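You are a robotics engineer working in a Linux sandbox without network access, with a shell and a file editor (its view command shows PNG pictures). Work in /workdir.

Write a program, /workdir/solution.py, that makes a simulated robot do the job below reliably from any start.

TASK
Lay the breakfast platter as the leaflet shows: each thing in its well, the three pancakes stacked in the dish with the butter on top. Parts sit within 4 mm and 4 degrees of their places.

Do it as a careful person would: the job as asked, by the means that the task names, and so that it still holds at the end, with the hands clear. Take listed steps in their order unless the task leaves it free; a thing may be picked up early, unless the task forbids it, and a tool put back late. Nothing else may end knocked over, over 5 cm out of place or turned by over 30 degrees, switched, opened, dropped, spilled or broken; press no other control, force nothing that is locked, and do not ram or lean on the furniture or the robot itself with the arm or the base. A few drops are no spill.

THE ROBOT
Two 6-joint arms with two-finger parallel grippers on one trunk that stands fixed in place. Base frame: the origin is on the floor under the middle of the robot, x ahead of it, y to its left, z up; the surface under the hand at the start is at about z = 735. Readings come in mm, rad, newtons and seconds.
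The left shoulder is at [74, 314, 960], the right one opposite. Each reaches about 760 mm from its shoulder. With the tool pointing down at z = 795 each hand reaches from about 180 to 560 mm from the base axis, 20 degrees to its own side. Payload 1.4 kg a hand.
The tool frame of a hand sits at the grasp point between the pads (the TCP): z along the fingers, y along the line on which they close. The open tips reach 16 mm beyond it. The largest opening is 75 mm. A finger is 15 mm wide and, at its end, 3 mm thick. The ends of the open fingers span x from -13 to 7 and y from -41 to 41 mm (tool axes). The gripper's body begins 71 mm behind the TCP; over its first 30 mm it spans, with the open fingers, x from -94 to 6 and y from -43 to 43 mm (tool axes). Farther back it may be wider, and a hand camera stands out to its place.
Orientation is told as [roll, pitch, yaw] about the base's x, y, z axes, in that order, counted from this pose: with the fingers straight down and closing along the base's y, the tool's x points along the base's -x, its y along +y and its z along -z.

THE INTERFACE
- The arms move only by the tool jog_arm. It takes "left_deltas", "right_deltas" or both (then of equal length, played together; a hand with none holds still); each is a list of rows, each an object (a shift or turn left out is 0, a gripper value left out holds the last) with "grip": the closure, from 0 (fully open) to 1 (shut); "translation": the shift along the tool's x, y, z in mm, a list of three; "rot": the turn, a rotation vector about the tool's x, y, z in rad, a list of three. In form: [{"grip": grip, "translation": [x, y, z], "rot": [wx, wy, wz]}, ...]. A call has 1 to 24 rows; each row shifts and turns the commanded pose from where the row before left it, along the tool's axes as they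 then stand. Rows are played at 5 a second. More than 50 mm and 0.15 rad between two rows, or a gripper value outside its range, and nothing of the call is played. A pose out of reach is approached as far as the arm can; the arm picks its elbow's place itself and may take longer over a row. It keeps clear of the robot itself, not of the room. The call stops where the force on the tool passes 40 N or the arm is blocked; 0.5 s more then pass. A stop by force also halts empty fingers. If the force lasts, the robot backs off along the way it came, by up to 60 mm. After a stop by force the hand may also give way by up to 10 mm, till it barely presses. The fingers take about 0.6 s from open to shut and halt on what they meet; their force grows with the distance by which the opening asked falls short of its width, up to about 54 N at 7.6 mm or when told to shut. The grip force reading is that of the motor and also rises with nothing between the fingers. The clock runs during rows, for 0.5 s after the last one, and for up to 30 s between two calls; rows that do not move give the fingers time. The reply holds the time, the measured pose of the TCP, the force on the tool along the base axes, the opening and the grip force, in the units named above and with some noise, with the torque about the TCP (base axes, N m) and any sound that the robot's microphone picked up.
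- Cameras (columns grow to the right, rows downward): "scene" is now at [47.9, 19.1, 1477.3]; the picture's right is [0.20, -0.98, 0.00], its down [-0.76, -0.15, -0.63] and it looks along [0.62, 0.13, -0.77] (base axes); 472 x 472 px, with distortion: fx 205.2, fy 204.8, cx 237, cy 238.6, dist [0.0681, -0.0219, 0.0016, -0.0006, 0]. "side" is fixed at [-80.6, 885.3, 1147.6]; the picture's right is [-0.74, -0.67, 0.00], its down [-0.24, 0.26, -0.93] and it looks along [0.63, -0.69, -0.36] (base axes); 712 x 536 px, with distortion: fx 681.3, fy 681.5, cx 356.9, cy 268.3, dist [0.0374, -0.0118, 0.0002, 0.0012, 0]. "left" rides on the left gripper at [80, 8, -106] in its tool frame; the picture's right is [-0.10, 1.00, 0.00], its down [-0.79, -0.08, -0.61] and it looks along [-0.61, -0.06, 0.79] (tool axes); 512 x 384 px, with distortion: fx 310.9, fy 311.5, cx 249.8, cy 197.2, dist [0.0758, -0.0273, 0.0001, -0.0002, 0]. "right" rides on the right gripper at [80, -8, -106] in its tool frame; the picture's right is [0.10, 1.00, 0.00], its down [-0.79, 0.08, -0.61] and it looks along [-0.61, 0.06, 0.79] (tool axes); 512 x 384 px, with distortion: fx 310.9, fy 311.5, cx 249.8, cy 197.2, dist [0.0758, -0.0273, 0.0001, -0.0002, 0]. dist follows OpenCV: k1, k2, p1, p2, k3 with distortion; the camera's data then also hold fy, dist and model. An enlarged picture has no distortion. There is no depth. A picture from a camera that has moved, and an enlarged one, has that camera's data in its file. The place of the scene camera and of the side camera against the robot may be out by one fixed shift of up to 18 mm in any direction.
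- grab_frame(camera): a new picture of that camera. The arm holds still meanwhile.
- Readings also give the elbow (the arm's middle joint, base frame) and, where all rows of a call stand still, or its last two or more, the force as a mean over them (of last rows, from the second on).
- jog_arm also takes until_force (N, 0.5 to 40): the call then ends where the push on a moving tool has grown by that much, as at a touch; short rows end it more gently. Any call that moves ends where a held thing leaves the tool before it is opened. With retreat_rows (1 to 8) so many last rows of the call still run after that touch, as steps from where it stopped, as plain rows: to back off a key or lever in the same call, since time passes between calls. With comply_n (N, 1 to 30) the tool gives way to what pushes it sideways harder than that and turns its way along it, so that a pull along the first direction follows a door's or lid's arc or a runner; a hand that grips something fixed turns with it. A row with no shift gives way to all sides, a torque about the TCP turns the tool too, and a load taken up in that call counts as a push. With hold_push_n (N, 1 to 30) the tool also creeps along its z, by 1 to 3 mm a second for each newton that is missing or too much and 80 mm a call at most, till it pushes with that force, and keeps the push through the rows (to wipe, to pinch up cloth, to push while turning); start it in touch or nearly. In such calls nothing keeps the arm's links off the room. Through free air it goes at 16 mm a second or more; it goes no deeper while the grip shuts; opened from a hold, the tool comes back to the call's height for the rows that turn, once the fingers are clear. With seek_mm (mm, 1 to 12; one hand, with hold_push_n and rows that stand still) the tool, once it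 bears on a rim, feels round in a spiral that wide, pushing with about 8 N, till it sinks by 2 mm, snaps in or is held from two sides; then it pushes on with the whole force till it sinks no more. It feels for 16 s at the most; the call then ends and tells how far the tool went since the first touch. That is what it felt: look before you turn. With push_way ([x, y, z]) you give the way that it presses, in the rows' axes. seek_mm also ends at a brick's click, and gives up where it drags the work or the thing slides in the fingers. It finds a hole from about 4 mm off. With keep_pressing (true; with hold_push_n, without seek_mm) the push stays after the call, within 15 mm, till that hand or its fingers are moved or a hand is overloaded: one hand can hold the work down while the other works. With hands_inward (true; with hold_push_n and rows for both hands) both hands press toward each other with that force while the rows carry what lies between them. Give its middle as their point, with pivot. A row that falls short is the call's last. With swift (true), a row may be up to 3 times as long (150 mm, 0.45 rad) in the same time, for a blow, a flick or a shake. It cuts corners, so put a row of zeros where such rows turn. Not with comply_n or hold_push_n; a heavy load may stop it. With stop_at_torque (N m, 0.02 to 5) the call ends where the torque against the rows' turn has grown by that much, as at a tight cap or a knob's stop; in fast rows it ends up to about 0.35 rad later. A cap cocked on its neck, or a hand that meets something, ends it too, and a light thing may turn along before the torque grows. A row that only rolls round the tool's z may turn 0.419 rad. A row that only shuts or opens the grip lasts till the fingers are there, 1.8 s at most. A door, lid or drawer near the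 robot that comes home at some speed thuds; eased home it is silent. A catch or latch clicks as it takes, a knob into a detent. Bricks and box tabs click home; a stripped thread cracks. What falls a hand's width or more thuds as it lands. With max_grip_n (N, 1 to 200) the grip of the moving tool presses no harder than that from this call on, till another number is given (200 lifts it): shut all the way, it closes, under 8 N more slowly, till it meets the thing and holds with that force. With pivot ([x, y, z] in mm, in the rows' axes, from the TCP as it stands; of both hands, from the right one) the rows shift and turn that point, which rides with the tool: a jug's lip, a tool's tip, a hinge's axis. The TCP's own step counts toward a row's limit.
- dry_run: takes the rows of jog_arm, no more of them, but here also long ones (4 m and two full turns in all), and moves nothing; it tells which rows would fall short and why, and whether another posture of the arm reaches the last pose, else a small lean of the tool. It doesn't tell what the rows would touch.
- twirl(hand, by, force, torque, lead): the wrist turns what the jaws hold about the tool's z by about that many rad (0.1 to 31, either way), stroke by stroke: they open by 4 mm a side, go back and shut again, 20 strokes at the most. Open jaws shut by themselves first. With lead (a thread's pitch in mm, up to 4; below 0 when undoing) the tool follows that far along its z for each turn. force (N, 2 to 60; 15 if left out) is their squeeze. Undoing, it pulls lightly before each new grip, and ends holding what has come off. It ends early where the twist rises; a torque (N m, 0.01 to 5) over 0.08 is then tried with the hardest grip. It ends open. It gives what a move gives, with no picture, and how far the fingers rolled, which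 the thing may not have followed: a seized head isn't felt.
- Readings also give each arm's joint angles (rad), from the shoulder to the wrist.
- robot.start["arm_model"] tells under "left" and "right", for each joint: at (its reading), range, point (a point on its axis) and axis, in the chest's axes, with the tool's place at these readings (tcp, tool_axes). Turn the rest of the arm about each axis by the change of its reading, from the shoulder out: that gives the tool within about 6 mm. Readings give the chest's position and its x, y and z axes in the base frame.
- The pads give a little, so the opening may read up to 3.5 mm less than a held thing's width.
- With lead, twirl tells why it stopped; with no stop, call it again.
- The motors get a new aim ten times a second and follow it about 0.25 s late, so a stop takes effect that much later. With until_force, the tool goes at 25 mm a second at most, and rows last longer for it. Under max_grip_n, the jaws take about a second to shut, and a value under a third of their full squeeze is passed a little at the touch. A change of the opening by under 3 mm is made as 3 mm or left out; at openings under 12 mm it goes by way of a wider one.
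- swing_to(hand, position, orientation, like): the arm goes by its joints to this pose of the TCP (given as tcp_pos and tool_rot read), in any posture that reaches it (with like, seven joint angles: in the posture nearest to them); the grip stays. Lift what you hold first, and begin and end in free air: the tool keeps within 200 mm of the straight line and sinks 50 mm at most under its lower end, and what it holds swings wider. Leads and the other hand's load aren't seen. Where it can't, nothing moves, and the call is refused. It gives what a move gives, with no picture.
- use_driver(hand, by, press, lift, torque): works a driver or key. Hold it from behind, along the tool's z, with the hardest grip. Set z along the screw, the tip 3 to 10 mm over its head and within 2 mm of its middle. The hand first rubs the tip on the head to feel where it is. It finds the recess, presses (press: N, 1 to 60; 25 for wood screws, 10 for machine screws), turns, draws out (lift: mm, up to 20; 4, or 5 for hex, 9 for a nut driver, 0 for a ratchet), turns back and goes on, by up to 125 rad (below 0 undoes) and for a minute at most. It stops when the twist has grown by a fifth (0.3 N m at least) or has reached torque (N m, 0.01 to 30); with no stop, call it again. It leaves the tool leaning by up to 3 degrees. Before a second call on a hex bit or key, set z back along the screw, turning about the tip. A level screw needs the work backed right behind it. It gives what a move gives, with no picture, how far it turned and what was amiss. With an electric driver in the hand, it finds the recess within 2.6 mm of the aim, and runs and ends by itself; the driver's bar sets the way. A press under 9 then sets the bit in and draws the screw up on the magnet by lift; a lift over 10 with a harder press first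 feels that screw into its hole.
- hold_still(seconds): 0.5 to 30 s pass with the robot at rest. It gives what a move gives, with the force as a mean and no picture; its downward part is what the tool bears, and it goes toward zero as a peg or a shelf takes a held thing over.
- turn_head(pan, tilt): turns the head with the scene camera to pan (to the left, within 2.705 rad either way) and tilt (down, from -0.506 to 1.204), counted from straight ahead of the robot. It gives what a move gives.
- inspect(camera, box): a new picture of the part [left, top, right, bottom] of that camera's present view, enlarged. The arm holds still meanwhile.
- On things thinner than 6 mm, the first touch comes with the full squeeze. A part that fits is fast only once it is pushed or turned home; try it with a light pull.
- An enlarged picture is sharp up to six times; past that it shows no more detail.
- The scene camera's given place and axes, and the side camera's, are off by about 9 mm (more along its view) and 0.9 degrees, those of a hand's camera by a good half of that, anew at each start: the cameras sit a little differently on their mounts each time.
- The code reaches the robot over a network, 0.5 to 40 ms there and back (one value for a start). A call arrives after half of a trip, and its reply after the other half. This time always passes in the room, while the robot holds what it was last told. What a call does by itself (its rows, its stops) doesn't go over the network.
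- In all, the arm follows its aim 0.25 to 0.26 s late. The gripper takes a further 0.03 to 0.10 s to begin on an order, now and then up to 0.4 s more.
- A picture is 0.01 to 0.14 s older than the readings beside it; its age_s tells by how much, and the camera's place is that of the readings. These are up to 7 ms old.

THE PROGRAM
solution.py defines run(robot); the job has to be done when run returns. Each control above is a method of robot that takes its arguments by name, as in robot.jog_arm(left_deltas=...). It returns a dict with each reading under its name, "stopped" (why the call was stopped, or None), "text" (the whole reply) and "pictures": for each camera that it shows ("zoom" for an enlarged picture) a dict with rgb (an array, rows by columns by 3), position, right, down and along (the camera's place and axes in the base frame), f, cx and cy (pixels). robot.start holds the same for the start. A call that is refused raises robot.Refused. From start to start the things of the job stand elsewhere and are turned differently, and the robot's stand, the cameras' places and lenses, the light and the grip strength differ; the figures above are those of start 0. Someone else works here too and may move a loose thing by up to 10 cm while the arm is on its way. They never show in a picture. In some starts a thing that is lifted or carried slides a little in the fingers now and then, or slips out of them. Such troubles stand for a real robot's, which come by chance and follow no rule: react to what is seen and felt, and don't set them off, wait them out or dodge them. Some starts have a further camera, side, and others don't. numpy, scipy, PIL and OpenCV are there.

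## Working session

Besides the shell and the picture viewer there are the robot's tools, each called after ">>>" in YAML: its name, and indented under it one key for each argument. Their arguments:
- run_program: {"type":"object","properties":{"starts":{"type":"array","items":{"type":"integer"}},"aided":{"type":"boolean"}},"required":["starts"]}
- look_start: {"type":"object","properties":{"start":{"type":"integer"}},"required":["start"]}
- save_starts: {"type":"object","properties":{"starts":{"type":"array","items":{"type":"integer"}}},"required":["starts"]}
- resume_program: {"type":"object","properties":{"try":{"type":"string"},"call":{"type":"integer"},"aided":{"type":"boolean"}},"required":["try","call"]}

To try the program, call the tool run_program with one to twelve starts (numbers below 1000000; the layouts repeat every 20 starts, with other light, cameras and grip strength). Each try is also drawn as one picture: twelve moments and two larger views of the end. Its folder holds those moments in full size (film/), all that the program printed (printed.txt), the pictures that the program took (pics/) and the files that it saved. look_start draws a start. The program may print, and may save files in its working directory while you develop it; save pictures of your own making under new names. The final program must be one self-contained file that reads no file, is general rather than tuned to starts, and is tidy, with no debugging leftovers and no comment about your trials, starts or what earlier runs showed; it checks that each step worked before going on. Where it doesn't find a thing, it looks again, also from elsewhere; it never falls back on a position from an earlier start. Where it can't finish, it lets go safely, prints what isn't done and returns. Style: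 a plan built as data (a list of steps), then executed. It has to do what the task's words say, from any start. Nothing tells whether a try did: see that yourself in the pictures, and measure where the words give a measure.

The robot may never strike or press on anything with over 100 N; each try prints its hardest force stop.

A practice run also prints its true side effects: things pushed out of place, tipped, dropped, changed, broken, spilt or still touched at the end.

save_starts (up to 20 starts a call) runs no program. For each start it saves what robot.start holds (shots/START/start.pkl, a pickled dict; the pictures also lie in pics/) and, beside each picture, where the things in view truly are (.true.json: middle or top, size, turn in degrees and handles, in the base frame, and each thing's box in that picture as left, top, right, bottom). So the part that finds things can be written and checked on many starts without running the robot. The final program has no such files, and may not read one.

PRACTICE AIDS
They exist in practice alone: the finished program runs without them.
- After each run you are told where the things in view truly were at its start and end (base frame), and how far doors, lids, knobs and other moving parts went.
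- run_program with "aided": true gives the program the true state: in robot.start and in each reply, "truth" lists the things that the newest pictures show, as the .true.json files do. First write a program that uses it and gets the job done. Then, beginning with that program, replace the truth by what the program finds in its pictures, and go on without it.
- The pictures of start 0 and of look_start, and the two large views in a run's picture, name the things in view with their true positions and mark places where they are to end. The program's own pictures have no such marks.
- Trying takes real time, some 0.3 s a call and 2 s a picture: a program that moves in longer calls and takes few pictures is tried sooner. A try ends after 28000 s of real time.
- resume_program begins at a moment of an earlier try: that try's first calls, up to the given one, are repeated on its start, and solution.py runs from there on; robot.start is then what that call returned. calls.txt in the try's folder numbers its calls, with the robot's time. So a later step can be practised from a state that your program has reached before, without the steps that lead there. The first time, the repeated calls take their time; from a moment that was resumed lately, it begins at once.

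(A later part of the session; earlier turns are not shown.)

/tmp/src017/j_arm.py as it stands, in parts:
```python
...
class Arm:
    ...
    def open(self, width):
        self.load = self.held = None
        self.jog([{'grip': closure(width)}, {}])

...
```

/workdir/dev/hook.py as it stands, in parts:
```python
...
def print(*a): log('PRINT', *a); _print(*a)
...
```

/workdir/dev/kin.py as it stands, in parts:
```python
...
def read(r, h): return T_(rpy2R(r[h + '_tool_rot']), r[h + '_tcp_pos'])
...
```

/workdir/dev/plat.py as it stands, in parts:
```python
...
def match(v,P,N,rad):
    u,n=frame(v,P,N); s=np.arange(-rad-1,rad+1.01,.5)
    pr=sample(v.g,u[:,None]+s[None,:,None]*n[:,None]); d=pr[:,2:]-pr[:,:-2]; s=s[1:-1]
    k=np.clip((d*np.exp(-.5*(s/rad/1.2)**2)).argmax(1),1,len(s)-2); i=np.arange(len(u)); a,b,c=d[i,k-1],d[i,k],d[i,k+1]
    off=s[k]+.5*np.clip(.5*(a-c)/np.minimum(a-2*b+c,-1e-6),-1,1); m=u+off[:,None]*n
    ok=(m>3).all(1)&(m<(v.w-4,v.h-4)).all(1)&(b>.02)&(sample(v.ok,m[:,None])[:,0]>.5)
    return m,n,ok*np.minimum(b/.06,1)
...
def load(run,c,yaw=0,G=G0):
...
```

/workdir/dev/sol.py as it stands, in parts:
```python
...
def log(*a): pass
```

```bash
cd /workdir; grep -v -E 'settle|bow|anchor|cal |cost|pinch|confirm (cup|cruet|pot|napkin|lid|spoon|fork|egg)' runs/063_start182/log.txt | cut -c1-230 | sed -n '1,125p'
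```

```text
[9] spot dish p[465.2 529.8 756.7] z[-0. -0.  1.] g0.96 m0.96 s1.00
[9] spot cup p[ 497.2 -177.3  772.4] z[0. 0. 1.] g0.83 m0.89 s1.00
[9] spot napkin p[ 272.9 -154.7  759.1] z[ 1.   -0.05 -0.  ] g0.76 m0.76 s1.00
[9] spot pot p[ 517.2 -337.8  763.9] z[ 0.09 -0.06  0.99] g0.87 m0.87 s1.00
[9] spot lid p[ 279.8 -340.8  756.6] z[ 0. -0.  1.] g1.00 m1.00 s1.00
[9] spot egg cup p[434.5 364.3 761.9] z[ 0. -0.  1.] g0.83 m0.83 s1.00
[9] spot pancake p[333.1 496.5 755.2] z[0.   0.01 1.  ] g0.96 m0.96 s1.00
[9] spot pancake p[237.2 523.2 755.5] z[ 0.02 -0.01  1.  ] g0.97 m0.97 s1.00
[9] spot pancake p[326.  405.  755.2] z[ 0.   -0.01  1.  ] g0.91 m0.91 s1.00
[9] spot butter p[246.4 388.4 750.6] z[0. 0. 1.] g0.99 m0.99 s1.00
[9] spot spoon p[ 302.  -262.7  750.8] z[0.01 0.   1.  ] g0.91 m0.92 s1.00
[9] spot fork p[ 302.2 -207.   750.8] z[0. 0. 1.] g0.95 m0.97 s1.00
[9] spot cruet p[ 444.6 -261.1  788. ] z[-0.  0.  1.] g0.77 m0.77 s1.00
[9] spot egg p[555.5 216.1 755.4] z[ 0.91 -0.12 -0.38] g0.98 m0.98 s1.00
[71] measure dish p[465.1 530.4 757.7] z[-0.02  0.    1.  ] g0.88 m0.93,0.82 s1.00,0.89
[75] last look dish p[466.2 530.  757.4] z[-0.01  0.    1.  ] g0.92 m0.92 s0.72 0.51 [ 1.1 -0.4 -0.3]
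[78] pick dish left True tilt 6.94 open 25.60 miss [-0.1  0.7 -0.3] opening 3.50 57.10
[82] held dish p[348.   90.3 795. ] z[ 0.02 -0.02  1.  ] g0.98 m0.98 s0.56 [-0.6  0.2 -0.1] [-0.4  0.3 -0.5]
[84] held dish p[349.3  87.8 769.4] z[ 0.01 -0.01  1.  ] g0.98 m0.98 s0.56 [ 0.   0.1 -0.1] [-0.  -0.1 -0.1]
[86] above [-0.5 -0.2  0. ]
[88] down [ 0.3 -0.7 -1. ] 5.50
[89] opened 16 [ 0.8 -2.1  0.4]
[92]   options p[348.7  86.9 758.7] z[-0.  0.  1.] g0.98 m0.98 s0.91 0.35 p[348.7  86.9 758.6] z[-0.  0.  1.] g0.99 m0.99 s0.91 0
[92] measure dish p[348.7  86.9 758.6] z[-0.  0.  1.] g0.99 m0.99 s0.91
[96]   options p[348.7  87.  758.9] z[0. 0. 1.] g0.98 m0.99,0.97 s0.92,1.00 0.14 p[348.7  87.  758.7] z[0. 0. 1.] g0.98 m0.99,0.98 s0.92,1.00 0
[96] measure dish p[348.7  87.  758.7] z[0. 0. 1.] g0.98 m0.99,0.98 s0.92,1.00
[96] error dish [-0.2  1.   0.2] 0.15
[98] measure pancake p[326.7 406.  754.6] z[ 0.01 -0.01  1.  ] g0.90 m0.93,0.88 s1.00,1.00
[98] PRINT practice: moved pancake True [47.  18.6 -0. ]
[101] last look pancake p[374.2 425.  754.6] z[ 0.01 -0.01  1.  ] g0.12 m0.13 s1.00 0.08 [ 0.5  0.3 -0. ]
[101] PRINT pancake: the pancake is no longer under the fingers
[105] measure pancake p[326.6 406.2 754.9] z[ 0.01 -0.    1.  ] g0.94 m0.94 s1.00
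[107] measure pancake p[326.5 406.1 755. ] z[ 0.02 -0.01  1.  ] g0.92 m0.89,0.95 s1.00,1.00
[107] PRINT practice: moved pancake False [22.3 22.4 -0. ]
[112] last look pancake p[348.9 427.8 755. ] z[ 0.02 -0.01  1.  ] g0.14 m0.14 s1.00 0.10 [ 0.1 -0.7 -0. ]
[113] PRINT pancake: the fingers did not get down around the pancake
[118] measure pancake p[327.5 405.5 755.2] z[-0.  0.  1.] g0.78 m0.78 s0.96
[120] measure pancake p[328.  405.4 755.6] z[-0.01  0.    1.  ] g0.83 m0.81,0.84 s0.96,1.00
[123] last look pancake p[327.5 405.  755.6] z[-0.01  0.    1.  ] g0.81 m0.81 s1.00 0.47 [-0.5 -0.4  0. ]
[131] pick pancake left True tilt 0.65 open 74.50 miss [ 0.2  0.4 -0.5] opening 48.30 3.90
[137] held pancake p[348.5  87.  801.3] z[ 0.02 -0.    1.  ] g0.81 m0.81 s0.89 [ 0. -0.  0.] [0.5 0.  0. ]
[139] held pancake p[349.7  87.  771.8] z[ 0. -0.  1.] g0.90 m0.90 s0.89 [-0.1 -0.  -0.1] [ 0.2  0.  -0. ]
[147] above [0.2 0.7 0. ]
[148] down [ 0.3  0.8 -0.3] 0.00
[149] opened 16 [ 0.1 -0.1  0.1]
[151] PRINT pancake: practice: forgotten
[161]   options p[347.5  85.6 763.3] z[0.   0.01 1.  ] g0.53 m0.88 s1.00 0.35 p[347.6  85.6 763. ] z[0. 0. 1.] g0.89 m0.89 s1.00 0
[161] spot pancake p[347.6  85.6 763. ] z[0. 0. 1.] g0.89 m0.89 s1.00
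[164]   options p[347.9  87.1 763.9] z[ 0. -0.  1.] g0.90 m0.88,0.93 s1.00,1.00 0.14 p[347.8  86.5 763.1] z[-0.  0.  1.] g0.89 m0.88,0.89 s1.00,1.00 0
[164] measure pancake p[347.8  86.5 763.1] z[-0.  0.  1.] g0.89 m0.88,0.89 s1.00,1.00
[169]   options p[347.6  86.2 763.3] z[0.   0.01 1.  ] g0.87 m0.88,0.85,0.89 s1.00,1.00,1.00 0.14 p[347.6  86.3 763.1] z[0. 0. 1.] g0.89 m0.88,0.90,0.89 s1.00,1.00,1.00 0
[169] measure pancake p[347.6  86.3 763.1] z[0. 0. 1.] g0.89 m0.88,0.90,0.89 s1.00,1.00,1.00
[169] confirm pancake p[347.6  85.6 763.1] z[0. 0. 1.] g0.86 m0.88 s1.00 [ 0.  -0.8 -0. ] -0.07
[169] confirm pancake p[237.4 523.3 755.4] z[ 0.02 -0.01  1.  ] g0.96 m0.96 s1.00 [ 0.2  0.2 -0. ] 0.41
[169] confirm pancake p[333.2 496.5 755.2] z[0.   0.01 1.  ] g0.95 m0.95 s1.00 [0.1 0.1 0. ] -0.30
[169] confirm butter p[246.5 388.4 750.6] z[0. 0. 1.] g0.99 m0.99 s1.00 [0.2 0.  0. ] 0.23
[173] measure pancake p[333.2 497.9 755.7] z[0.   0.01 1.  ] g0.94 m0.96,0.92 s1.00,1.00
[177] last look pancake p[333.9 497.6 755.9] z[0.   0.01 1.  ] g0.86 m0.86 s1.00 0.36 [ 0.7 -0.4  0.1]
[182] pick pancake left True tilt 0.64 open 74.50 miss [ 0.1 -0.4 -1.1] opening 50.50 2.50
[185] held pancake p[345.7  86.2 823.8] z[0.03 0.03 1.  ] g0.82 m0.82 s0.89 [-0.4 -0.2 -0.2] [0.3 1.3 0. ]
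[187] held pancake p[351.7  87.3 796.8] z[-0.    0.01  1.  ] g0.90 m0.90 s0.89 [ 0.1  0.1 -0.3] [ 0.1  0.1 -0. ]
[190] above [-0.7  0.4  0. ]
[191] down [-0.8  0.5  0.1] 0.00
[192] opened 16 [0.1 0.  0.1]
[194] PRINT pancake: practice: forgotten
[203]   options p[350.2  86.3 788.3] z[-0.03  0.02  1.  ] g0.68 m0.92 s1.00 0.35 p[350.4  86.6 787. ] z[-0.  0.  1.] g0.93 m0.93 s1.00 0
[203] spot pancake p[350.4  86.6 787. ] z[-0.  0.  1.] g0.93 m0.93 s1.00
[206]   options p[350.6  87.  786.4] z[-0.02 -0.    1.  ] g0.93 m0.92,0.94 s1.00,1.00 0.14 p[350.6  87.2 786.8] z[-0.  0.  1.] g0.92 m0.90,0.93 s1.00,1.00 0
[206] measure pancake p[350.6  87.2 786.8] z[-0.  0.  1.] g0.92 m0.90,0.93 s1.00,1.00
[211]   options p[350.2  86.5 786.6] z[-0.03  0.02  1.  ] g0.89 m0.93,0.89,0.86 s1.00,0.99,1.00 0.14 p[350.2  86.5 786.5] z[-0.  0.  1.] g0.93 m0.92,0.93,0.94 s1.00,1.00,0.99 0
[211] measure pancake p[350.2  86.5 786.5] z[-0.  0.  1.] g0.93 m0.92,0.93,0.94 s1.00,1.00,0.99
[211] confirm pancake p[350.5  86.7 786.6] z[-0.  0.  1.] g0.92 m0.92 s1.00 [0.3 0.2 0. ] -0.33
[211] confirm pancake p[237.3 523.3 755.4] z[ 0.02 -0.01  1.  ] g0.96 m0.96 s1.00 [ 0.1  0.1 -0. ] 0.30
[211] confirm butter p[246.5 388.4 750.6] z[0. 0. 1.] g1.00 m1.00 s1.00 [0.1 0.  0. ] 0.07
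[215] measure pancake p[237.8 524.1 755.4] z[0.04 0.01 1.  ] g0.94 m0.97,0.91 s1.00,1.00
[218] last look pancake p[237.8 524.5 755.5] z[0.04 0.02 1.  ] g0.91 m0.91 s1.00 0.24 [0.1 0.4 0. ]
[221] pick pancake left True tilt 2.29 open 74.50 miss [ 0.5  0.6 -0.4] opening 48.60 4.20
[225] held pancake p[349.5  83.7 841.3] z[-0.24  0.15  0.96] g0.39 m0.39 s0.92 [-0.3 -0.1  8.1] [  0.2 -16.6   0.1]
[227] held pancake p[349.5  87.7 849.9] z[ 0.01 -0.    1.  ] g0.52 m0.52 s0.93 [1.7 0.6 0.3] [-0.1  0.8  0. ]
[229] held pancake p[351.5  87.3 817.2] z[-0.  0.  1.] g0.60 m0.60 s0.92 [-1.   0.2  0.1] [ 0.1 -0.3  0.1]
[232] above [ 0.1 -0.7  0. ]
[233] down [-0.  -0.6  0.3] 0.00
[234] opened 16 [-0.1 -0.   0. ]
[237]   options p[351.2  88.4 822.4] z[-0.45 -0.35  0.82] g0.60 m0.60 s1.00 0.14 p[351.7  89.6 811. ] z[0. 0. 1.] g0.46 m0.46 s1.00 0
[237] measure pancake p[351.2  88.4 822.4] z[-0.45 -0.35  0.82] g0.60 m0.60 s1.00
[240]   options p[347.8  80.  823.9] z[-0.37 -0.44  0.82] g0.48 m0.45,0.51 s1.00,1.00 0.14 p[349.2  87.  810.6] z[-0.  0.  1.] g0.45 m0.42,0.47 s1.00,1.00 0
[240] measure pancake p[349.2  87.  810.6] z[-0.  0.  1.] g0.45 m0.42,0.47 s1.00,1.00
[240] error pancake [ 0.3  1.  -0.4] 0.01
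[242] measure butter p[247.1 388.4 750.6] z[0. 0. 1.] g1.00 m0.99,1.00 s1.00,1.00
[245] last look butter p[248.2 389.  750.6] z[0. 0. 1.] g0.04 m0.08 s1.00 0.04 [ 1.1  0.6 -0. ]
[245] PRINT butter: the butter is no longer under the fingers
[250] measure butter p[256.  331.2 750.8] z[-0. -0.  1.] g1.00 m1.00 s0.67
[252] measure butter p[255.9 331.4 750.7] z[-0. -0.  1.] g1.00 m1.00,1.00 s0.67,1.00
[255] last look butter p[255.5 331.1 750.6] z[ 0. -0.  1.] g1.00 m1.00 s1.00 0.49 [-0.4 -0.2 -0.2]
[258] pick butter left True tilt 0.04 open 45.20 miss [-0.9  0.6 -0.2] opening 21.30 2.80
[263] held butter p[350.3  85.8 868.7] z[-0. -0.  1.] g0.74 m0.74 s0.64 [0.2 0.  0. ] [-0.1  0.  -0.1]
[265] held butter p[348.2  87.  836.9] z[-0.01  0.    1.  ] g1.00 m1.00 s0.62 [-0.5 -0.1  0.2] [ 0.  -0.1 -0.2]
[273] above [-0.9 -0.1 -0. ]
[274] down [ 0.3 -0.2  2.3] 0.00
[275] opened 16 [ 0.1  0.  -0. ]
[278]   options p[351.4  94.8 830.9] z[ 0. -0.  1.] g0.79 m0.79 s1.00 0.35 p[351.4  94.7 830.4] z[ 0. -0.  1.] g0.77 m0.77 s1.00 0
[278] measure butter p[351.4  94.7 830.4] z[ 0. -0.  1.] g0.77 m0.77 s1.00
[281]   options p[359.7  95.3 832.2] z[0.22 0.01 0.98] g0.51 m0.48,0.54 s1.00,1.00 0.14 p[360.4  94.5 830.2] z[0. 0. 1.] g0.49 m0.47,0.50 s1.00,1.00 0
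[281] measure butter p[360.4  94.5 830.2] z[0. 0. 1.] g0.49 m0.47,0.50 s1.00,1.00
[281] error butter [11.5  8.5 -0.1] 3.42
[283]   options p[347.1  90.  828.9] z[0.01 0.   1.  ] g0.66 m0.71,0.51,0.73 s1.00,0.66,1.00 0.14 p[346.7  90.2 829.7] z[0. 0. 1.] g0.63 m0.74,0.44,0.74 s1.00,1.00,1.00 0
[283] measure butter p[346.7  90.2 829.7] z[0. 0. 1.] g0.63 m0.74,0.44,0.74 s1.00,1.00,1.00
[287] last look butter p[343.5  88.8 829.6] z[0. 0. 1.] g0.69 m0.69 s1.00 0.40 [-3.2 -1.5 -0.1]
[310] PRINT butter: the fingers find nothing to hold
[315]   options p[347.8  90.1 828.6] z[ 0.01 -0.    1.  ] g0.72 m0.52,0.75,0.83 s0.64,0.99,1.00 0.14 p[347.9  90.8 830.5] z[ 0. -0.  1.] g0.62 m0.45,0.60,0.84 s1.00,1.00,1.00 0
[315] measure butter p[347.9  90.8 830.5] z[ 0. -0.  1.] g0.62 m0.45,0.60,0.84 s1.00,1.00,1.00
[318] last look butter p[348.1  92.  830.4] z[-0.  0.  1.] g0.71 m0.71 s1.00 0.30 [ 0.1  1.3 -0.1]
[340] PRINT butter: the fingers find nothing to hold
[347]   options p[337.9  87.6 835.5] z[-1.    0.04  0.06] g0.58 m0.88,0.32,0.58 s1.00,1.00,1.00 0.14 p[336.6  87.1 829.9] z[ 0. -0.  1.] g0.62 m0.77,0.37,0.73 s1.00,1.00,1.00 0
[347]   options p[338.3  87.2 836.1] z[-0.98 -0.    0.17] g0.57 m0.75 s1.00 0.14 p[334.7  87.  830.3] z[-0. -0.  1.] g0.77 m0.77 s1.00 0
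[347] measure butter p[334.7  87.  830.3] z[-0. -0.  1.] g0.77 m0.77 s1.00
[351] last look butter p[330.4  86.1 830.4] z[-0. -0.  1.] g0.75 m0.75 s1.00 0.35 [-4.3 -0.9  0.1]
[373] PRINT butter: the fingers find nothing to hold
[378]   options p[347.6  87.1 829.4] z[-0.  0.  1.] g0.25 m0.45,0.31 s1.00,1.00 0.14 p[347.3  87.  829.9] z[-0.  0.  1.] g0.26 m0.46,0.33 s1.00,1.00 0
[378]   options p[348.2  80.1 831.4] z[-0.03  0.03  1.  ] g0.68 m0.68 s1.00 0.35 p[347.9  80.6 830.3] z[-0.  0.  1.] g0.64 m0.64 s1.00 0
[378] measure butter p[347.9  80.6 830.3] z[-0.  0.  1.] g0.64 m0.64 s1.00
[378] missing butter p[348.1  86.2 830.3] z[-0.  0.  1.] g0.30 m0.30 s1.00
[378] PRINT butter: the butter is not where it was
[388]   options p[336.7  84.1 831.8] z[-0.14 -0.07  0.99] g0.47 m0.99 s1.00 0.14 p[337.6  84.2 830.2] z[-0. -0.  1.] g0.96 m0.96 s1.00 0
[388] spot butter p[337.6  84.2 830.2] z[-0. -0.  1.] g0.96 m0.96 s1.00
```

```bash
cd /workdir; python - <<'EOF'
import glob,re,collections,numpy as np
g=collections.defaultdict(list)
for f in sorted(glob.glob('/workdir/runs/063*/log.txt')):
    L=open(f).read().splitlines(); fake=False
    for i,l in enumerate(L):
        if 'practice: moved' in l: fake=True
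        m=re.match(r'\[(\d+)\] last look ([a-z ]+) p\[.*? g([\d.]+) m([\d.]+) s([\d.]+) ([\d.]+) \[(.*)\]',l)
        if m:
            d=np.linalg.norm(np.array(m[7].split(),float)[:2])
            g[m[2],fake].append('%s/%s/%.0f'%(m[3][1:] if m[3][0]=='0' else '1',m[5][1:3] if m[5][0]=='0' else '1',d)); fake=False
for k in sorted(g): print(k,' '.join(g[k]))
EOF
```

```text
('butter', False) 1/1/0 1/1/0 .04/1/1 1/1/0 .69/1/4 .71/1/1 .75/1/4 .69/1/4 .83/1/1 1/1/1 1/1/1 1/1/1 1/1/1 1/1/1
('butter', True) .12/1/0
('cruet', False) .94/1/0 .80/1/0 .88/1/0 .86/1/1 .83/1/2 .84/1/1 .82/1/2
('cup', False) .87/1/0 .91/1/0 .95/1/0 .90/1/1 .94/1/0 .97/.9/0 .88/1/0
('cup', True) .25/.9/4
('dish', False) .86/.7/2 .98/.6/0 .92/.7/1 .98/.8/1 .95/.7/1 1/.6/1
('egg', False) .97/1/0 .93/1/2 1/1/1 .98/1/1 .90/1/0 .88/1/1 .90/1/0 .85/1/1 .80/1/0 1/1/0 .96/1/0 1/1/1 .93/1/2
('egg cup', False) .82/1/1 .87/1/1 .91/1/0 .85/1/1 .82/1/0 .89/1/2 .89/1/0 .83/1/1
('fork', False) .55/1/1 .97/1/0 .92/.9/0 .95/1/1 .98/.9/2 .90/1/2 .76/1/1 .76/.7/0 .78/.9/2
('fork', True) .38/.5/1
('lid', False) .89/.9/1 .88/.9/1 .98/1/0 .98/1/1 .92/1/2 .95/.9/1 .99/1/1 .92/.8/0
('lid', True) .10/1/1
('napkin', False) .83/.9/1 .93/.9/1 .89/.8/1 .93/1/0 .94/1/1 .92/.9/0 .87/.8/1
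('pancake', False) .91/1/0 .85/1/1 .91/1/1 .97/1/0 .91/1/1 .81/1/1 .87/1/1 .81/1/1 .86/1/1 .91/1/0 .38/1/1 .28/1/1 .57/1/2 .57/1/2 .73/1/2 .88/1/1 .93/1/0 .82/1/4 .88/1/0 .84/1/1 .89/1/0 .97/1/1 .96/1/0 .83/1/0 .84/1/0 .95/1/1 .90/1/0 .76/1/0
('pancake', True) .13/1/5 .06/1/2 .06/1/1 .04/1/3 .12/1/1 .14/1/1 .34/1/1 .36/1/2 .08/1/6 .05/1/2 .14/1/2 .12/1/2
('pot', False) .92/1/0 .95/1/1 .82/1/2 .84/1/2 .87/1/0 .95/1/0 .92/1/1 .79/1/1
('pot', True) .50/1/1
('spoon', False) .94/1/1 .85/1/1 .76/1/3 .96/.7/1 .98/.7/1 .94/.8/2 .85/1/1 .92/.7/1 .87/.6/1
```

```bash
cd /workdir; cat > dev/cl.py <<'EOF'
import pickle,numpy as np,sys
st,c=pickle.load(open(f'/workdir/runs/{sys.argv[1]}/calls.pkl','rb'))
for a,b in zip(sys.argv[2::2],sys.argv[3::2]):
  for i in range(int(a)-1,int(b)):
    n,k,r=c[i]; h='right' if 'right_deltas' in k else 'left'
    rows=k.get(h+'_deltas') or []
    t=[t['centre'] for t in r.get('truth') or [] if 'mini pancake' in t['name']]
    if n=='jog_arm': print(i+1,r.get('time'),len(rows),'grip %.1f'%(75-75*rows[0]['grip']) if 'grip' in rows[0] else '',r.get(h+'_tcp_pos'),r.get(h+'_contact_force'),r.get(h+'_opening'),r.get(h+'_finger_force'),r.get('stopped') or '')
    else: print(i+1,n,t)
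  print()
EOF
python dev/cl.py 063_start182 216 227; grep -v -E 'settle|bow|anchor|cal |cost|confirm|spot|options' runs/063_start186/log.txt | grep -E 'pancake|pinch' | cut -c1-200 | sed -n '8,60p'
```

```text
216 492.0 1 grip 74.5 [261.0, 505.4, 818.4] [-0.5, -0.3, 0.0] 72.6 0.1 
217 494.2 8 grip 74.5 [259.0, 507.1, 781.9] [-1.6, -1.3, -0.1] 72.6 0.1 
218 grab_frame [[375.0, 67.0, 786.0], [372.0, 66.0, 763.0], [261.0, 503.0, 755.0]]
219 496.1 6  [259.0, 507.6, 763.4] [-0.5, -0.5, 0.5] 72.6 0.0 
220 497.6 5  [258.4, 507.1, 762.4] [-1.3, -1.0, 0.0] 72.6 0.1 
221 498.6 3 grip 50.5 [258.4, 507.1, 762.5] [-1.0, -1.1, 0.1] 48.6 4.2 stopped in row 1 (left hand): the held thing left the tool; the commanded pose is now the measured one
222 500.5 7  [258.3, 507.3, 786.7] [0.6, -0.4, -0.9] 51.0 0.0 
223 506.6 24  [367.2, 59.4, 859.1] [1.0, 0.5, 1.0] 51.0 0.0 
224 507.5 2  [368.0, 59.9, 860.0] [0.8, 0.2, -0.5] 51.0 0.1 
225 grab_frame [[375.0, 67.0, 786.0], [372.0, 66.0, 763.0], [261.0, 502.0, 755.0]]
226 513.0 18  [377.2, 64.5, 869.7] [1.0, -1.4, 0.3] 51.0 0.2 
227 grab_frame [[375.0, 67.0, 786.0], [372.0, 66.0, 763.0], [261.0, 502.0, 755.0]]

[123] last look pancake p[373.6 266.1 768.7] z[-0.19  0.17  0.97] g0.36 m0.36 s1.00 0.20 [ 1.3  0.9 -0. ]
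[124] PRINT pancake: the fingers did not get down around the pancake
[129] measure pancake p[328.1 260.8 772.1] z[0.03 0.48 0.88] g0.62 m0.62 s0.81
[132] measure pancake p[338.1 271.6 769.8] z[-0.13  0.18  0.98] g0.75 m0.75 s0.98
[135] last look pancake p[338.  273.6 769.5] z[-0.14  0.16  0.98] g0.57 m0.57 s1.00 0.30 [-0.1  1.9 -0.3]
[138] pinch 50.50 50.80 0.10
[140] pinch 50.50 50.80 0.00
[142] pinch 50.50 50.80 0.00
[144] pinch 49.80 49.70 0.20
[146] pinch 49.10 48.80 0.00
[148] pinch 48.40 48.80 0.00
[150] pinch 47.70 47.70 0.10
[152] pinch 47.00 46.60 0.10
[154] pinch 46.30 46.60 0.00
[156] pinch 45.60 45.70 0.00
[157] PRINT pancake: the fingers find nothing to hold
[161] measure pancake p[338.3 263.9 761.7] z[-0.41  0.28  0.87] g0.76 m0.76 s0.97
[165] last look pancake p[336.1 264.1 761.4] z[-0.42  0.27  0.87] g0.73 m0.73 s1.00 0.22 [-2.2  0.1 -0.2]
[168] pinch 50.50 49.00 3.10
[168] pick pancake left False tilt 9.84 open 74.50 miss [ 0.1 -0.4 -1.2] opening 49.00 3.10
[171] held pancake p[327.4 362.2 782.5] z[ 0.39 -0.24  0.89] g0.77 m0.77 s0.86 [-5.8  0.5  8.7] [-0.5 27.3 -0.3]
[173] held pancake p[332.6 364.2 795.9] z[-0.01 -0.01  1.  ] g0.78 m0.78 s0.85 [-0.2 -0.1 -0.1] [-0.6  0.4 -0.2]
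[182] measure pancake p[328.9 362.8 754.5] z[-0.01  0.    1.  ] g0.91 m0.91 s1.00
[182] error pancake [-60.2 271.8  -8.1] 0.65
[184] measure pancake p[404.6 253.9 754.7] z[0.   0.01 1.  ] g0.90 m0.90 s0.91
[186] measure pancake p[404.8 254.1 754.5] z[0.   0.02 1.  ] g0.90 m0.88,0.91 s0.89,1.00
[190] last look pancake p[405.4 254.  754.5] z[0.01 0.02 1.  ] g0.88 m0.88 s1.00 0.39 [ 0.6 -0.1 -0. ]
[193] pinch 50.50 48.80 3.10
[193] pick pancake left True tilt 0.99 open 74.50 miss [ 0.2 -0.9 -0.7] opening 48.80 3.10
[196] held pancake p[425.7 -14.9 797.3] z[0.02 0.01 1.  ] g0.91 m0.91 s0.88 [ 0.6 -0.3 -0.1] [-0.1  0.4  0.1]
[198] held pancake p[433.  -16.3 771.7] z[-0.02 -0.01  1.  ] g0.91 m0.91 s0.88 [ 0.1  0.1 -0.6] [ 0.  -0.7 -0.1]
[205] measure pancake p[429.2 -15.5 762.9] z[0. 0. 1.] g0.92 m0.92 s1.00
[209] measure pancake p[429.2 -15.3 762.9] z[0. 0. 1.] g0.87 m0.91,0.84 s1.00,1.00
[209] error pancake [-1.   0.2 -0.1] 0.05
[212] measure pancake p[328.7 363.  754.2] z[-0.01  0.01  1.  ] g0.90 m0.91,0.89 s1.00,1.00
[215] last look pancake p[329.  362.9 754.1] z[-0.01  0.01  1.  ] g0.93 m0.93 s1.00 0.39 [ 0.3 -0.1 -0.2]
[218] pinch 50.50 48.20 3.70
[218] pick pancake left True tilt 0.61 open 74.50 miss [0.4 0.6 0.9] opening 48.20 3.70
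[222] held pancake p[429.7 -12.1 825.6] z[-0.26 -0.32  0.91] g0.55 m0.55 s0.91 [-0.3  1.1 -1. ] [  0.1 -24.8   0. ]
[224] held pancake p[429.  -14.6 825.5] z[-0.  0.  1.] g0.63 m0.63 s0.90 [ 0.8  1.1 -0.2] [0.1 0.2 0.1]
[226] held pancake p[428.9 -15.2 787.5] z[-0.32 -0.45  0.83] g0.80 m0.80 s0.86 [-2.5  1.9  6.1] [  0.1 -33.9   0.3]
[230] held pancake p[428.7 -16.  823.9] z[0.01 0.   1.  ] g0.45 m0.45 s0.85 [-1.1  0.1 -0.3] [-0.1  0.2  0.1]
[232] held pancake p[425.8 -15.5 775.5] z[0.38 0.11 0.92] g0.59 m0.59 s0.76 [-12.    0.8   7.8] [ -0.2 -23.1  -0.3]
[232] PRINT pancake: the pancake cannot be put there the way it is held
[233] PRINT pancake: the pancake cannot be put there the way it is held
[241] measure pancake p[319.9 344.9 770.2] z[-0.4  -0.92  0.03] g0.86 m0.86 s1.00
[243] measure pancake p[320.  344.7 769.8] z[-0.39 -0.92  0.02] g0.79 m0.84,0.74 s1.00,1.00
[243] error pancake [-110.2  360.3  -17.2] 88.68
[245] measure pancake p[320.9 345.1 769.7] z[0.41 0.91 0.01] g0.78 m0.82,0.74,0.77 s1.00,1.00,0.93
[247] measure pancake p[320.1 344.8 770.7] z[-0.4  -0.92  0.01] g0.75 m0.71,0.65,0.89 s1.00,0.89,1.00
[249] measure pancake p[320.8 345.2 769.7] z[-0.41 -0.91  0.02] g0.81 m0.75,0.99,0.69 s0.93,1.00,0.98
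[252] last look pancake p[323.  348.2 769.5] z[-0.42 -0.91  0.02] g0.82 m0.82 s1.00 0.22 [ 2.2  3.  -0.2]
[258] pinch 50.50 49.70 2.90
```

```bash
cd /workdir; grep -v -E 'settle|bow|anchor|cal |cost|confirm|options' runs/063_start193/log.txt | grep -E 'pancake|pinch' | cut -c1-200 | sed -n '11,52p'; grep -B7 -A8 'pot: the fingers did not' runs/063_start186/log.txt | cut -c1-200; grep -B7 -A8 'spoon: the fingers did not' runs/063_start194/log.txt | cut -c1-200
```

```text
[116] last look pancake p[398.9 350.3 756.4] z[0.02 0.04 1.  ] g0.05 m0.08 s1.00 0.05 [-0.7  2.   0. ]
[117] PRINT pancake: the fingers did not get down around the pancake
[121] measure pancake p[431.8 320.8 756.8] z[0.02 0.06 1.  ] g0.91 m0.91 s1.00
[123] measure pancake p[432.2 320.  756.7] z[0.02 0.06 1.  ] g0.90 m0.90,0.91 s1.00,1.00
[126] last look pancake p[431.8 319.2 756.8] z[0.02 0.06 1.  ] g0.84 m0.84 s1.00 0.43 [-0.4 -0.7  0. ]
[135] pinch 50.50 48.40 3.90
[135] pick pancake left True tilt 3.79 open 74.50 miss [1.1 0.  0.9] opening 48.40 3.90
[140] held pancake p[475.   95.8 802.3] z[0. 0. 1.] g0.01 m0.28 s0.91 [-0.5  0.1 -0. ] [ 0.1 -0.1 -0. ]
[142] held pancake p[472.8  95.6 768.6] z[ 0.01 -0.    1.  ] g0.01 m0.19 s0.91 [-0.1  0.   0.1] [ 0.   0.1 -0. ]
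[148] measure pancake p[467.8  94.6 763. ] z[-0.  0.  1.] g0.00 m0.04 s1.00
[148] missing pancake p[468.   94.4 763.2] z[-0.  0.  1.] g0.00 m0.05 s1.00
[148] PRINT pancake: the pancake is not where it was
[158] spot pancake p[429.7 321.5 755.8] z[-0.    0.03  1.  ] g0.96 m0.96 s1.00
[160] measure pancake p[430.7 320.9 756.3] z[0.01 0.05 1.  ] g0.94 m0.96,0.92 s1.00,1.00
[164] last look pancake p[430.6 320.9 756.3] z[0.02 0.05 1.  ] g0.89 m0.89 s1.00 0.41 [-0.1 -0.   0. ]
[170] pinch 50.50 47.90 3.40
[170] pick pancake left True tilt 2.87 open 74.50 miss [-0.6  0.3 -1.1] opening 47.90 3.40
[175] held pancake p[475.8  93.1 800.8] z[ 0.   -0.01  1.  ] g0.87 m0.87 s0.91 [-0.2 -0.1  0.1] [ 0.4  0.5 -0.1]
[177] held pancake p[473.4  94.2 770.3] z[ 0.01 -0.01  1.  ] g0.84 m0.84 s0.91 [-0.1 -0.   0. ] [ 0.5 -0.1 -0.1]
[187] measure pancake p[471.7  91.5 763.3] z[0. 0. 1.] g0.88 m0.88 s1.00
[191] measure pancake p[472.6  90.8 763.3] z[0. 0. 1.] g0.92 m0.85,0.99 s1.00,1.00
[191] error pancake [-0.5 -2.4  0.3] 0.06
[193] measure pancake p[474.7 480.1 754.9] z[-0.   -0.01  1.  ] g0.94 m0.92,0.97 s1.00,1.00
[197] last look pancake p[475.  479.1 754.8] z[-0.01 -0.01  1.  ] g0.97 m0.97 s1.00 0.38 [ 0.3 -1.  -0.1]
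[199] pinch 50.50 48.30 2.50
[199] pick pancake left True tilt 0.48 open 74.50 miss [-0.2 -0.3 -1. ] opening 48.30 2.50
[203] held pancake p[475.   93.7 821.5] z[-0.28 -0.29  0.92] g0.31 m0.31 s0.92 [0.2 0.1 5.2] [ -0.1 -23.    0. ]
[205] held pancake p[472.1  90.7 825.2] z[-0.   -0.01  1.  ] g0.45 m0.45 s0.91 [-1.2  0.1 -0.2] [-0.  -0.1  0. ]
[207] held pancake p[468.4  86.9 784.6] z[0.09 0.17 0.98] g0.75 m0.75 s0.91 [-1.8  0.5 10.1] [-0.4 11.  -0.2]
[215] measure pancake p[467.6  88.7 787. ] z[ 0. -0.  1.] g0.45 m0.45 s1.00
[215] missing pancake p[466.8  88.5 797.7] z[ 0.24 -0.43  0.87] g0.48 m0.48 s1.00
[215] PRINT pancake: the pancake is not where it was
[224] spot pancake p[475.3 478.7 755.1] z[-0.  0.  1.] g0.97 m0.97 s1.00
[226] measure pancake p[474.8 479.2 754.7] z[-0. -0.  1.] g0.96 m0.96,0.96 s1.00,1.00
[231] last look pancake p[474.7 479.2 754.6] z[-0.   -0.01  1.  ] g0.96 m0.96 s1.00 0.33 [-0.1 -0.  -0.1]
[235] pinch 50.50 47.70 3.40
[235] pick pancake left True tilt 0.24 open 74.50 miss [ 0.1  0.3 -0.7] opening 47.70 3.40
[239] held pancake p[474.7  91.9 824.9] z[0.02 0.   1.  ] g0.97 m0.97 s0.88 [-1.2 -0.1 -0.2] [-0.5  0.9 -0. ]
[241] held pancake p[475.2  94.4 795.3] z[ 0.   -0.01  1.  ] g0.95 m0.95 s0.88 [-0.1  0.1 -0.2] [-0.5 -0.1 -0.1]
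[252] measure pancake p[472.9  93.  787.1] z[-0. -0.  1.] g0.90 m0.90 s1.00
[255] measure pancake p[472.6  93.4 786.9] z[-0. -0.  1.] g0.92 m0.92,0.91 s1.00,1.00
[255] error pancake [-0.5  0.1 -0.1] 0.05
[487] error cruet [ 0.8  1.  -0.3] 0.14
[487] cost 2.42
[491] measure pot p[ 553.1 -437.2  763.1] z[ 0.   -0.01  1.  ] g0.94 m0.94,0.94 s1.00,1.00
[491] cost 1.62
[495] settle 3 False -1.83
[496] last look pot p[ 553.9 -435.6  763.3] z[ 0.   -0.01  1.  ] g0.84 m0.84 s1.00 0.35 [0.8 1.6 0.2]
[507] settle 10 False -7.37
[507] PRINT pot: the fingers did not get down around the pot
[509] cost 2.57
[511] measure pot p[ 553.7 -435.8  763.2] z[ 0.   -0.01  1.  ] g0.79 m0.51,0.93,0.94 s1.00,1.00,1.00
[511] cost 1.53
[513] settle 1 False -1.00
[514] last look pot p[ 553.9 -435.5  763.3] z[ 0.   -0.01  1.  ] g0.87 m0.87 s1.00 0.18 [0.2 0.3 0.1]
[517] settle 2 False -0.51
[519] pick pot right True tilt 34.35 open 68.00 miss [ 0.6 -0.4 -0.5] opening 45.00 30.20
[520] bow [20 80] 607.25 326.41
[599] anchor [-0.1  0.9 -0.3] [ 0. -0. -0.]
[599]   options p[344.4 -75.9 752.6] z[-0.01  0.05  1.  ] g0.86 m0.82,0.88,0.87 s0.76,1.00,0.80 0.14 p[344.7 -75.8 752.9] z[-0.  0.  1.] g0.84 m0.77,0.89,0.85 s0.76,1.00,0.81 0 p[344.9 -76.8 754.8] z[
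[599] measure spoon p[344.7 -75.8 752.9] z[-0.  0.  1.] g0.84 m0.77,0.89,0.85 s0.76,1.00,0.81
[599] cost 16.26
[601] settle 1 False -2.91
[602] last look spoon p[345.2 -77.1 752.9] z[-0.  0.  1.] g0.87 m0.87 s0.60 0.38 [ 0.5 -1.3  0. ]
[613] settle 10 False -5.78
[613] PRINT spoon: the fingers did not get down around the spoon
[616] TRUTH after spoon [338.0, -65.0, 753.0] -90.00 0 seen [344.7 -75.8 752.9] [ 0. -0.  1.]
[616] cost 17.16
[620] anchor [ 0.4  0.9 -0.2] [-0. -0. -0.]
[620]   options p[345.3 -77.  753.7] z[-0.01  0.02  1.  ] g0.87 m0.90,0.77,0.93 s1.00,0.81,0.74 0.14 p[345.5 -76.8 753.1] z[-0.  0.  1.] g0.84 m0.90,0.82,0.77 s1.00,0.81,0.75 0 p[345.4 -77.3 754.8] z[
[620] measure spoon p[345.5 -76.8 753.1] z[-0.  0.  1.] g0.84 m0.90,0.82,0.77 s1.00,0.81,0.75
[620] error spoon [-2.1 -0.7  0.2] 0.42
[621] TRUTH after spoon [338.0, -65.0, 753.0] -90.00 0 seen [345.5 -76.8 753.1] [ 0. -0.  1.]
[621] cost 3.17
```

```bash
cd /workdir; cat > dev/pn1.py <<'EOF'
import glob,re,pickle,sys,os
for f in sorted(sum((glob.glob(f'/workdir/runs/{a}*/calls.pkl') for a in sys.argv[2:]),[])):
    d=os.path.dirname(f); st,c=pickle.load(open(f,'rb'))
    for l in open(d+'/log.txt'):
        m=re.match(r'\[(\d+)\] pick (%s) (left|right)'%sys.argv[1],l)
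        if m:
            h=m[3]; i=int(m[1])-1; out=[]; j=i-1
            while j<len(c):
                n,k,r=c[j]
                if n=='jog_arm':
                    rows=k.get(h+'_deltas') or [{}]
                    if j>i and 'grip' in rows[0]: break
                    out.append('%.1f/%.1f%s'%(r[h+'_opening'],r[h+'_finger_force'],'S' if r['stopped'] else ''))
                j+=1
            print(d[-12:],i+1,' '.join(out[:7]),'..',out[-1])
EOF
python dev/pn1.py pancake 062 063; python dev/pn1.py butter 062 063
```

```text
062_start160 142 74.6/0.0 50.9/1.8 50.9/2.4 50.9/2.5 50.9/2.0 50.9/1.8 50.9/2.1 .. 50.9/2.3
062_start160 166 74.9/0.1 50.1/2.8S 50.1/2.5 50.1/2.7 50.1/2.8 50.1/2.8 50.1/2.8 .. 50.1/2.8
062_start160 191 75.0/0.1 50.4/2.6S 50.6/2.6 50.6/2.4 50.6/2.7 50.6/2.4 50.6/2.5 .. 50.6/2.5
062_start160 219 72.5/0.1 50.9/2.2 50.9/2.2 50.9/2.1 50.9/2.0 50.9/2.2 50.9/2.2 .. 50.9/2.4
062_start160 243 74.9/0.0 49.3/2.7S 49.3/2.5 49.3/3.1 49.3/3.7 49.3/2.7 49.3/2.8 .. 49.3/3.0
062_start164 110 75.0/0.1 50.4/2.3S 50.4/2.2 50.4/1.6 50.4/2.6 50.4/2.0 50.4/2.5 .. 50.4/2.3
062_start164 132 72.5/0.1 51.0/2.2 51.0/1.9 50.7/1.8 51.0/2.4 51.0/1.9 50.7/2.2 .. 51.0/2.0
062_start164 160 75.0/0.1 50.1/2.4S 50.1/2.1 50.1/2.7 50.1/2.0 50.1/2.4 50.1/2.3 .. 50.4/1.9
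062_start165 108 75.1/0.1 50.3/2.5S 50.3/2.7 50.3/2.3 50.3/2.9 50.3/2.5 50.3/2.3 .. 50.3/2.4
062_start165 132 72.5/0.1 51.1/2.6 51.1/2.6 51.1/2.2 51.1/2.6 51.1/2.6 51.1/2.3 .. 51.1/2.3
062_start165 171 74.7/0.1 49.6/3.0S 49.6/3.1 49.6/3.4 49.6/2.7 49.6/3.1 49.6/2.8 .. 49.6/3.7
062_start167 112 75.0/0.1 50.2/2.1S 50.4/2.2 50.4/1.7 50.4/2.3 50.4/2.4 50.4/2.2 .. 50.4/2.6
062_start167 142 75.0/0.0 50.4/2.6S 50.4/3.1 50.4/2.9 50.4/2.3 50.4/2.6 50.4/2.9 .. 50.4/2.2
062_start167 169 72.3/0.0 50.9/2.7 50.9/2.2 50.9/2.6 50.9/2.0 50.9/2.5 50.9/2.3 .. 50.9/2.4
062_start169 100 75.0/0.0 50.4/1.7S 50.4/2.1 50.4/2.1 50.4/2.2 50.4/2.4 50.4/2.2 .. 50.4/2.6
062_start169 124 72.5/0.1 49.1/3.2S 49.1/3.5 49.1/3.6 49.1/3.4 49.1/3.3 49.1/3.3 .. 49.1/3.2
062_start169 164 75.0/0.0 50.4/2.6S 50.4/2.4 50.4/2.7 50.4/2.3 50.4/2.7 50.4/2.3 .. 50.4/3.0
062_start171 129 74.9/0.1 50.6/2.7S 50.6/2.3 50.6/2.5 50.6/2.2 50.6/2.5 50.6/2.7 .. 50.6/2.4
062_start171 155 72.3/0.0 50.9/2.4 50.9/2.3 50.9/2.5 50.9/2.2 50.9/2.2 50.9/2.2 .. 50.9/2.4
062_start171 181 74.9/0.1 49.3/2.5S 49.3/3.1 49.3/3.4 49.3/3.2 49.3/2.8 49.3/3.1 .. 49.3/3.2
063_start180 138 59.8/0.1 49.4/2.5S 49.4/2.6 49.4/2.4 49.4/2.5 49.4/2.7 49.4/2.4 .. 49.4/3.0
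063_start180 170 59.8/0.1 48.9/2.8S 48.9/2.9 48.9/2.8 48.9/2.8 48.9/2.3 48.9/2.6 .. 48.9/2.3
063_start180 197 74.9/0.0 50.2/1.6S 50.2/2.3 50.2/1.7 50.2/1.8 50.2/2.2 50.2/2.2 .. 50.2/2.1
063_start180 242 74.9/0.1 50.4/2.5S 50.4/2.4 50.4/1.8 50.4/1.9 50.4/2.0 50.4/1.9 .. 50.4/1.9
063_start181 124 74.6/0.0 51.0/1.7 51.0/2.2 51.0/2.2 51.0/2.0 51.0/1.8 51.0/1.4 .. 51.0/1.4
063_start181 146 74.9/0.0 48.9/2.5S 49.0/3.2 49.0/3.1 49.0/3.2 49.0/3.3 49.0/3.1 .. 49.0/3.4
063_start181 176 75.0/0.1 50.4/2.2S 50.4/2.0 50.4/2.8 50.4/2.9 50.4/2.6 50.4/1.8 .. 50.4/1.8
063_start182 131 74.8/0.1 48.3/3.9S 50.2/3.0 50.2/3.1 50.2/3.5 50.2/2.9 50.2/2.7 .. 50.2/2.8
063_start182 182 75.1/0.1 50.5/2.5S 50.5/2.4 50.5/2.4 50.5/2.6 50.5/2.7 50.5/2.5 .. 50.5/2.9
063_start182 221 72.6/0.1 48.6/4.2S 51.0/0.0 51.0/0.0 51.0/0.1 51.0/0.2 51.0/0.1 .. 51.0/0.0
063_start186 168 74.7/0.2 49.0/3.1S 49.0/3.9 49.0/3.8 49.0/3.4 49.0/3.6 49.0/3.9 .. 49.0/2.8
063_start186 193 75.1/0.2 48.8/3.1S 49.0/3.7 49.0/3.0 49.0/3.6 49.0/3.6 49.0/3.6 .. 49.0/3.9
063_start186 218 74.9/0.0 48.2/3.7S 50.8/0.2 50.8/0.0 50.8/0.1 50.8/0.1 50.8/0.1 .. 50.8/0.5
063_start186 258 74.9/0.1 49.7/2.9S 49.7/3.2 49.7/3.0 49.7/2.8 49.7/2.7 49.7/3.2 .. 49.7/2.8
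063_start186 285 74.7/0.1 49.0/2.9S 49.0/3.6 49.0/4.2 49.0/3.3 49.0/3.3 49.0/3.5 .. 49.0/3.4
063_start193 135 75.0/0.1 48.4/3.9S 50.9/0.0 50.9/0.0 50.9/0.0 50.9/0.1 50.9/0.1 .. 50.9/0.1
063_start193 170 74.9/0.1 47.9/3.4S 50.4/1.8 50.4/2.2 50.4/1.7 50.4/1.3 50.4/1.7 .. 50.4/2.1
063_start193 199 72.4/0.1 48.3/2.5S 50.9/0.0 50.9/0.0 50.9/0.2 50.9/0.0 50.9/0.0 .. 50.9/0.0
063_start193 235 74.9/0.1 47.7/3.4S 50.4/2.4 50.4/1.8 50.4/1.4 50.4/1.6 50.4/1.9 .. 50.4/1.6
063_start193 270 72.4/0.1 48.1/2.5S 50.2/0.2 50.2/0.2 50.2/0.1 50.2/0.0 50.2/0.1 .. 50.2/0.0
063_start193 301 75.0/0.2 50.3/2.4S 50.4/2.0 50.4/1.9 50.4/1.9 50.4/1.6 50.4/2.0 .. 50.4/2.2
063_start194 130 75.0/0.1 50.1/2.7S 50.1/2.7 50.1/3.0 50.1/2.8 50.1/3.2 50.1/3.2 .. 50.1/3.4
063_start194 156 75.0/0.0 50.6/3.0S 50.6/3.0 50.6/3.2 50.6/2.4 50.6/2.7 50.6/3.3 .. 50.6/3.3
063_start194 193 72.5/0.1 50.8/2.3 50.8/2.6 50.8/2.8 50.8/2.2 50.8/3.0 50.8/3.0 .. 50.8/2.5
062_start160 290 45.0/0.1 21.0/4.5 21.0/4.8 21.0/3.9 21.0/4.6 21.0/4.1 21.0/4.9 .. 21.0/4.8
062_start160 328 45.0/0.1 21.3/2.3 21.3/2.4 21.3/2.1 21.3/2.2 21.3/2.6 21.3/2.5 .. 21.3/2.5
062_start160 356 45.0/0.2 21.4/2.2S 21.4/2.2 21.4/2.1 21.4/2.7 21.4/2.4 21.4/1.8 .. 21.4/2.6
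062_start160 388 45.0/0.0 21.0/4.7 21.0/4.5 21.0/4.9 21.0/4.4 21.0/4.5 21.0/4.3 .. 21.0/4.9
062_start164 208 44.8/0.1 21.3/2.4 21.3/2.4 21.3/2.4 21.3/1.9 21.3/2.3 21.3/1.9 .. 21.3/2.6
062_start164 232 45.1/0.1 21.0/4.7 21.0/4.5 21.0/4.3 21.0/4.8 21.0/4.2 21.0/4.5 .. 21.0/4.4
062_start165 201 45.5/0.0 21.1/4.3 21.1/3.8 21.1/3.4 21.1/3.5 21.1/3.9 21.1/4.0 .. 21.1/3.2
062_start167 215 44.8/0.1 20.6/5.3 20.6/5.9 20.6/5.0 20.6/6.0 20.6/5.6 20.6/5.7 .. 20.6/5.5
062_start169 196 29.6/0.0 20.8/4.8 20.8/5.0 20.8/5.3 20.8/5.0 20.8/5.2 20.8/5.6 .. 20.8/5.2
062_start171 229 30.4/0.0 21.1/3.6 21.1/3.3 21.1/3.3 21.1/3.8 21.1/3.3 21.1/3.9 .. 21.1/2.8
063_start180 275 45.0/0.0 20.8/5.1 20.8/5.0 20.8/4.9 20.8/4.9 20.8/4.3 20.8/5.2 .. 20.8/4.7
063_start181 204 45.0/0.0 20.9/5.2 20.9/5.0 20.9/4.9 20.9/4.8 20.9/4.8 20.9/4.7 .. 20.9/5.4
063_start182 258 44.8/0.1 21.3/2.8 21.3/2.1 21.3/2.0 21.3/2.1 21.3/2.7 21.3/2.0 .. 21.3/2.1
063_start186 329 45.0/0.1 21.2/2.2S 21.2/2.1 21.2/1.5 21.2/2.3 21.2/1.9 21.2/2.0 .. 21.2/1.9
063_start186 374 45.0/0.1 20.9/4.5 20.9/4.7 20.9/4.3 20.9/5.2 20.9/4.8 20.9/4.7 .. 20.9/4.8
063_start193 333 30.4/0.0 21.0/3.2 21.0/3.5 21.0/3.5 21.0/3.3 21.0/3.3 21.0/3.5 .. 21.0/4.3
063_start194 235 44.9/0.0 20.7/5.8 20.7/5.0 20.7/5.5 20.7/5.3 20.7/5.2 20.7/5.5 .. 20.7/5.5
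063_start194 257 44.9/0.1 20.7/5.7 20.7/5.8 20.7/5.5 20.7/5.6 20.7/5.7 20.7/5.7 .. 20.7/5.4
```

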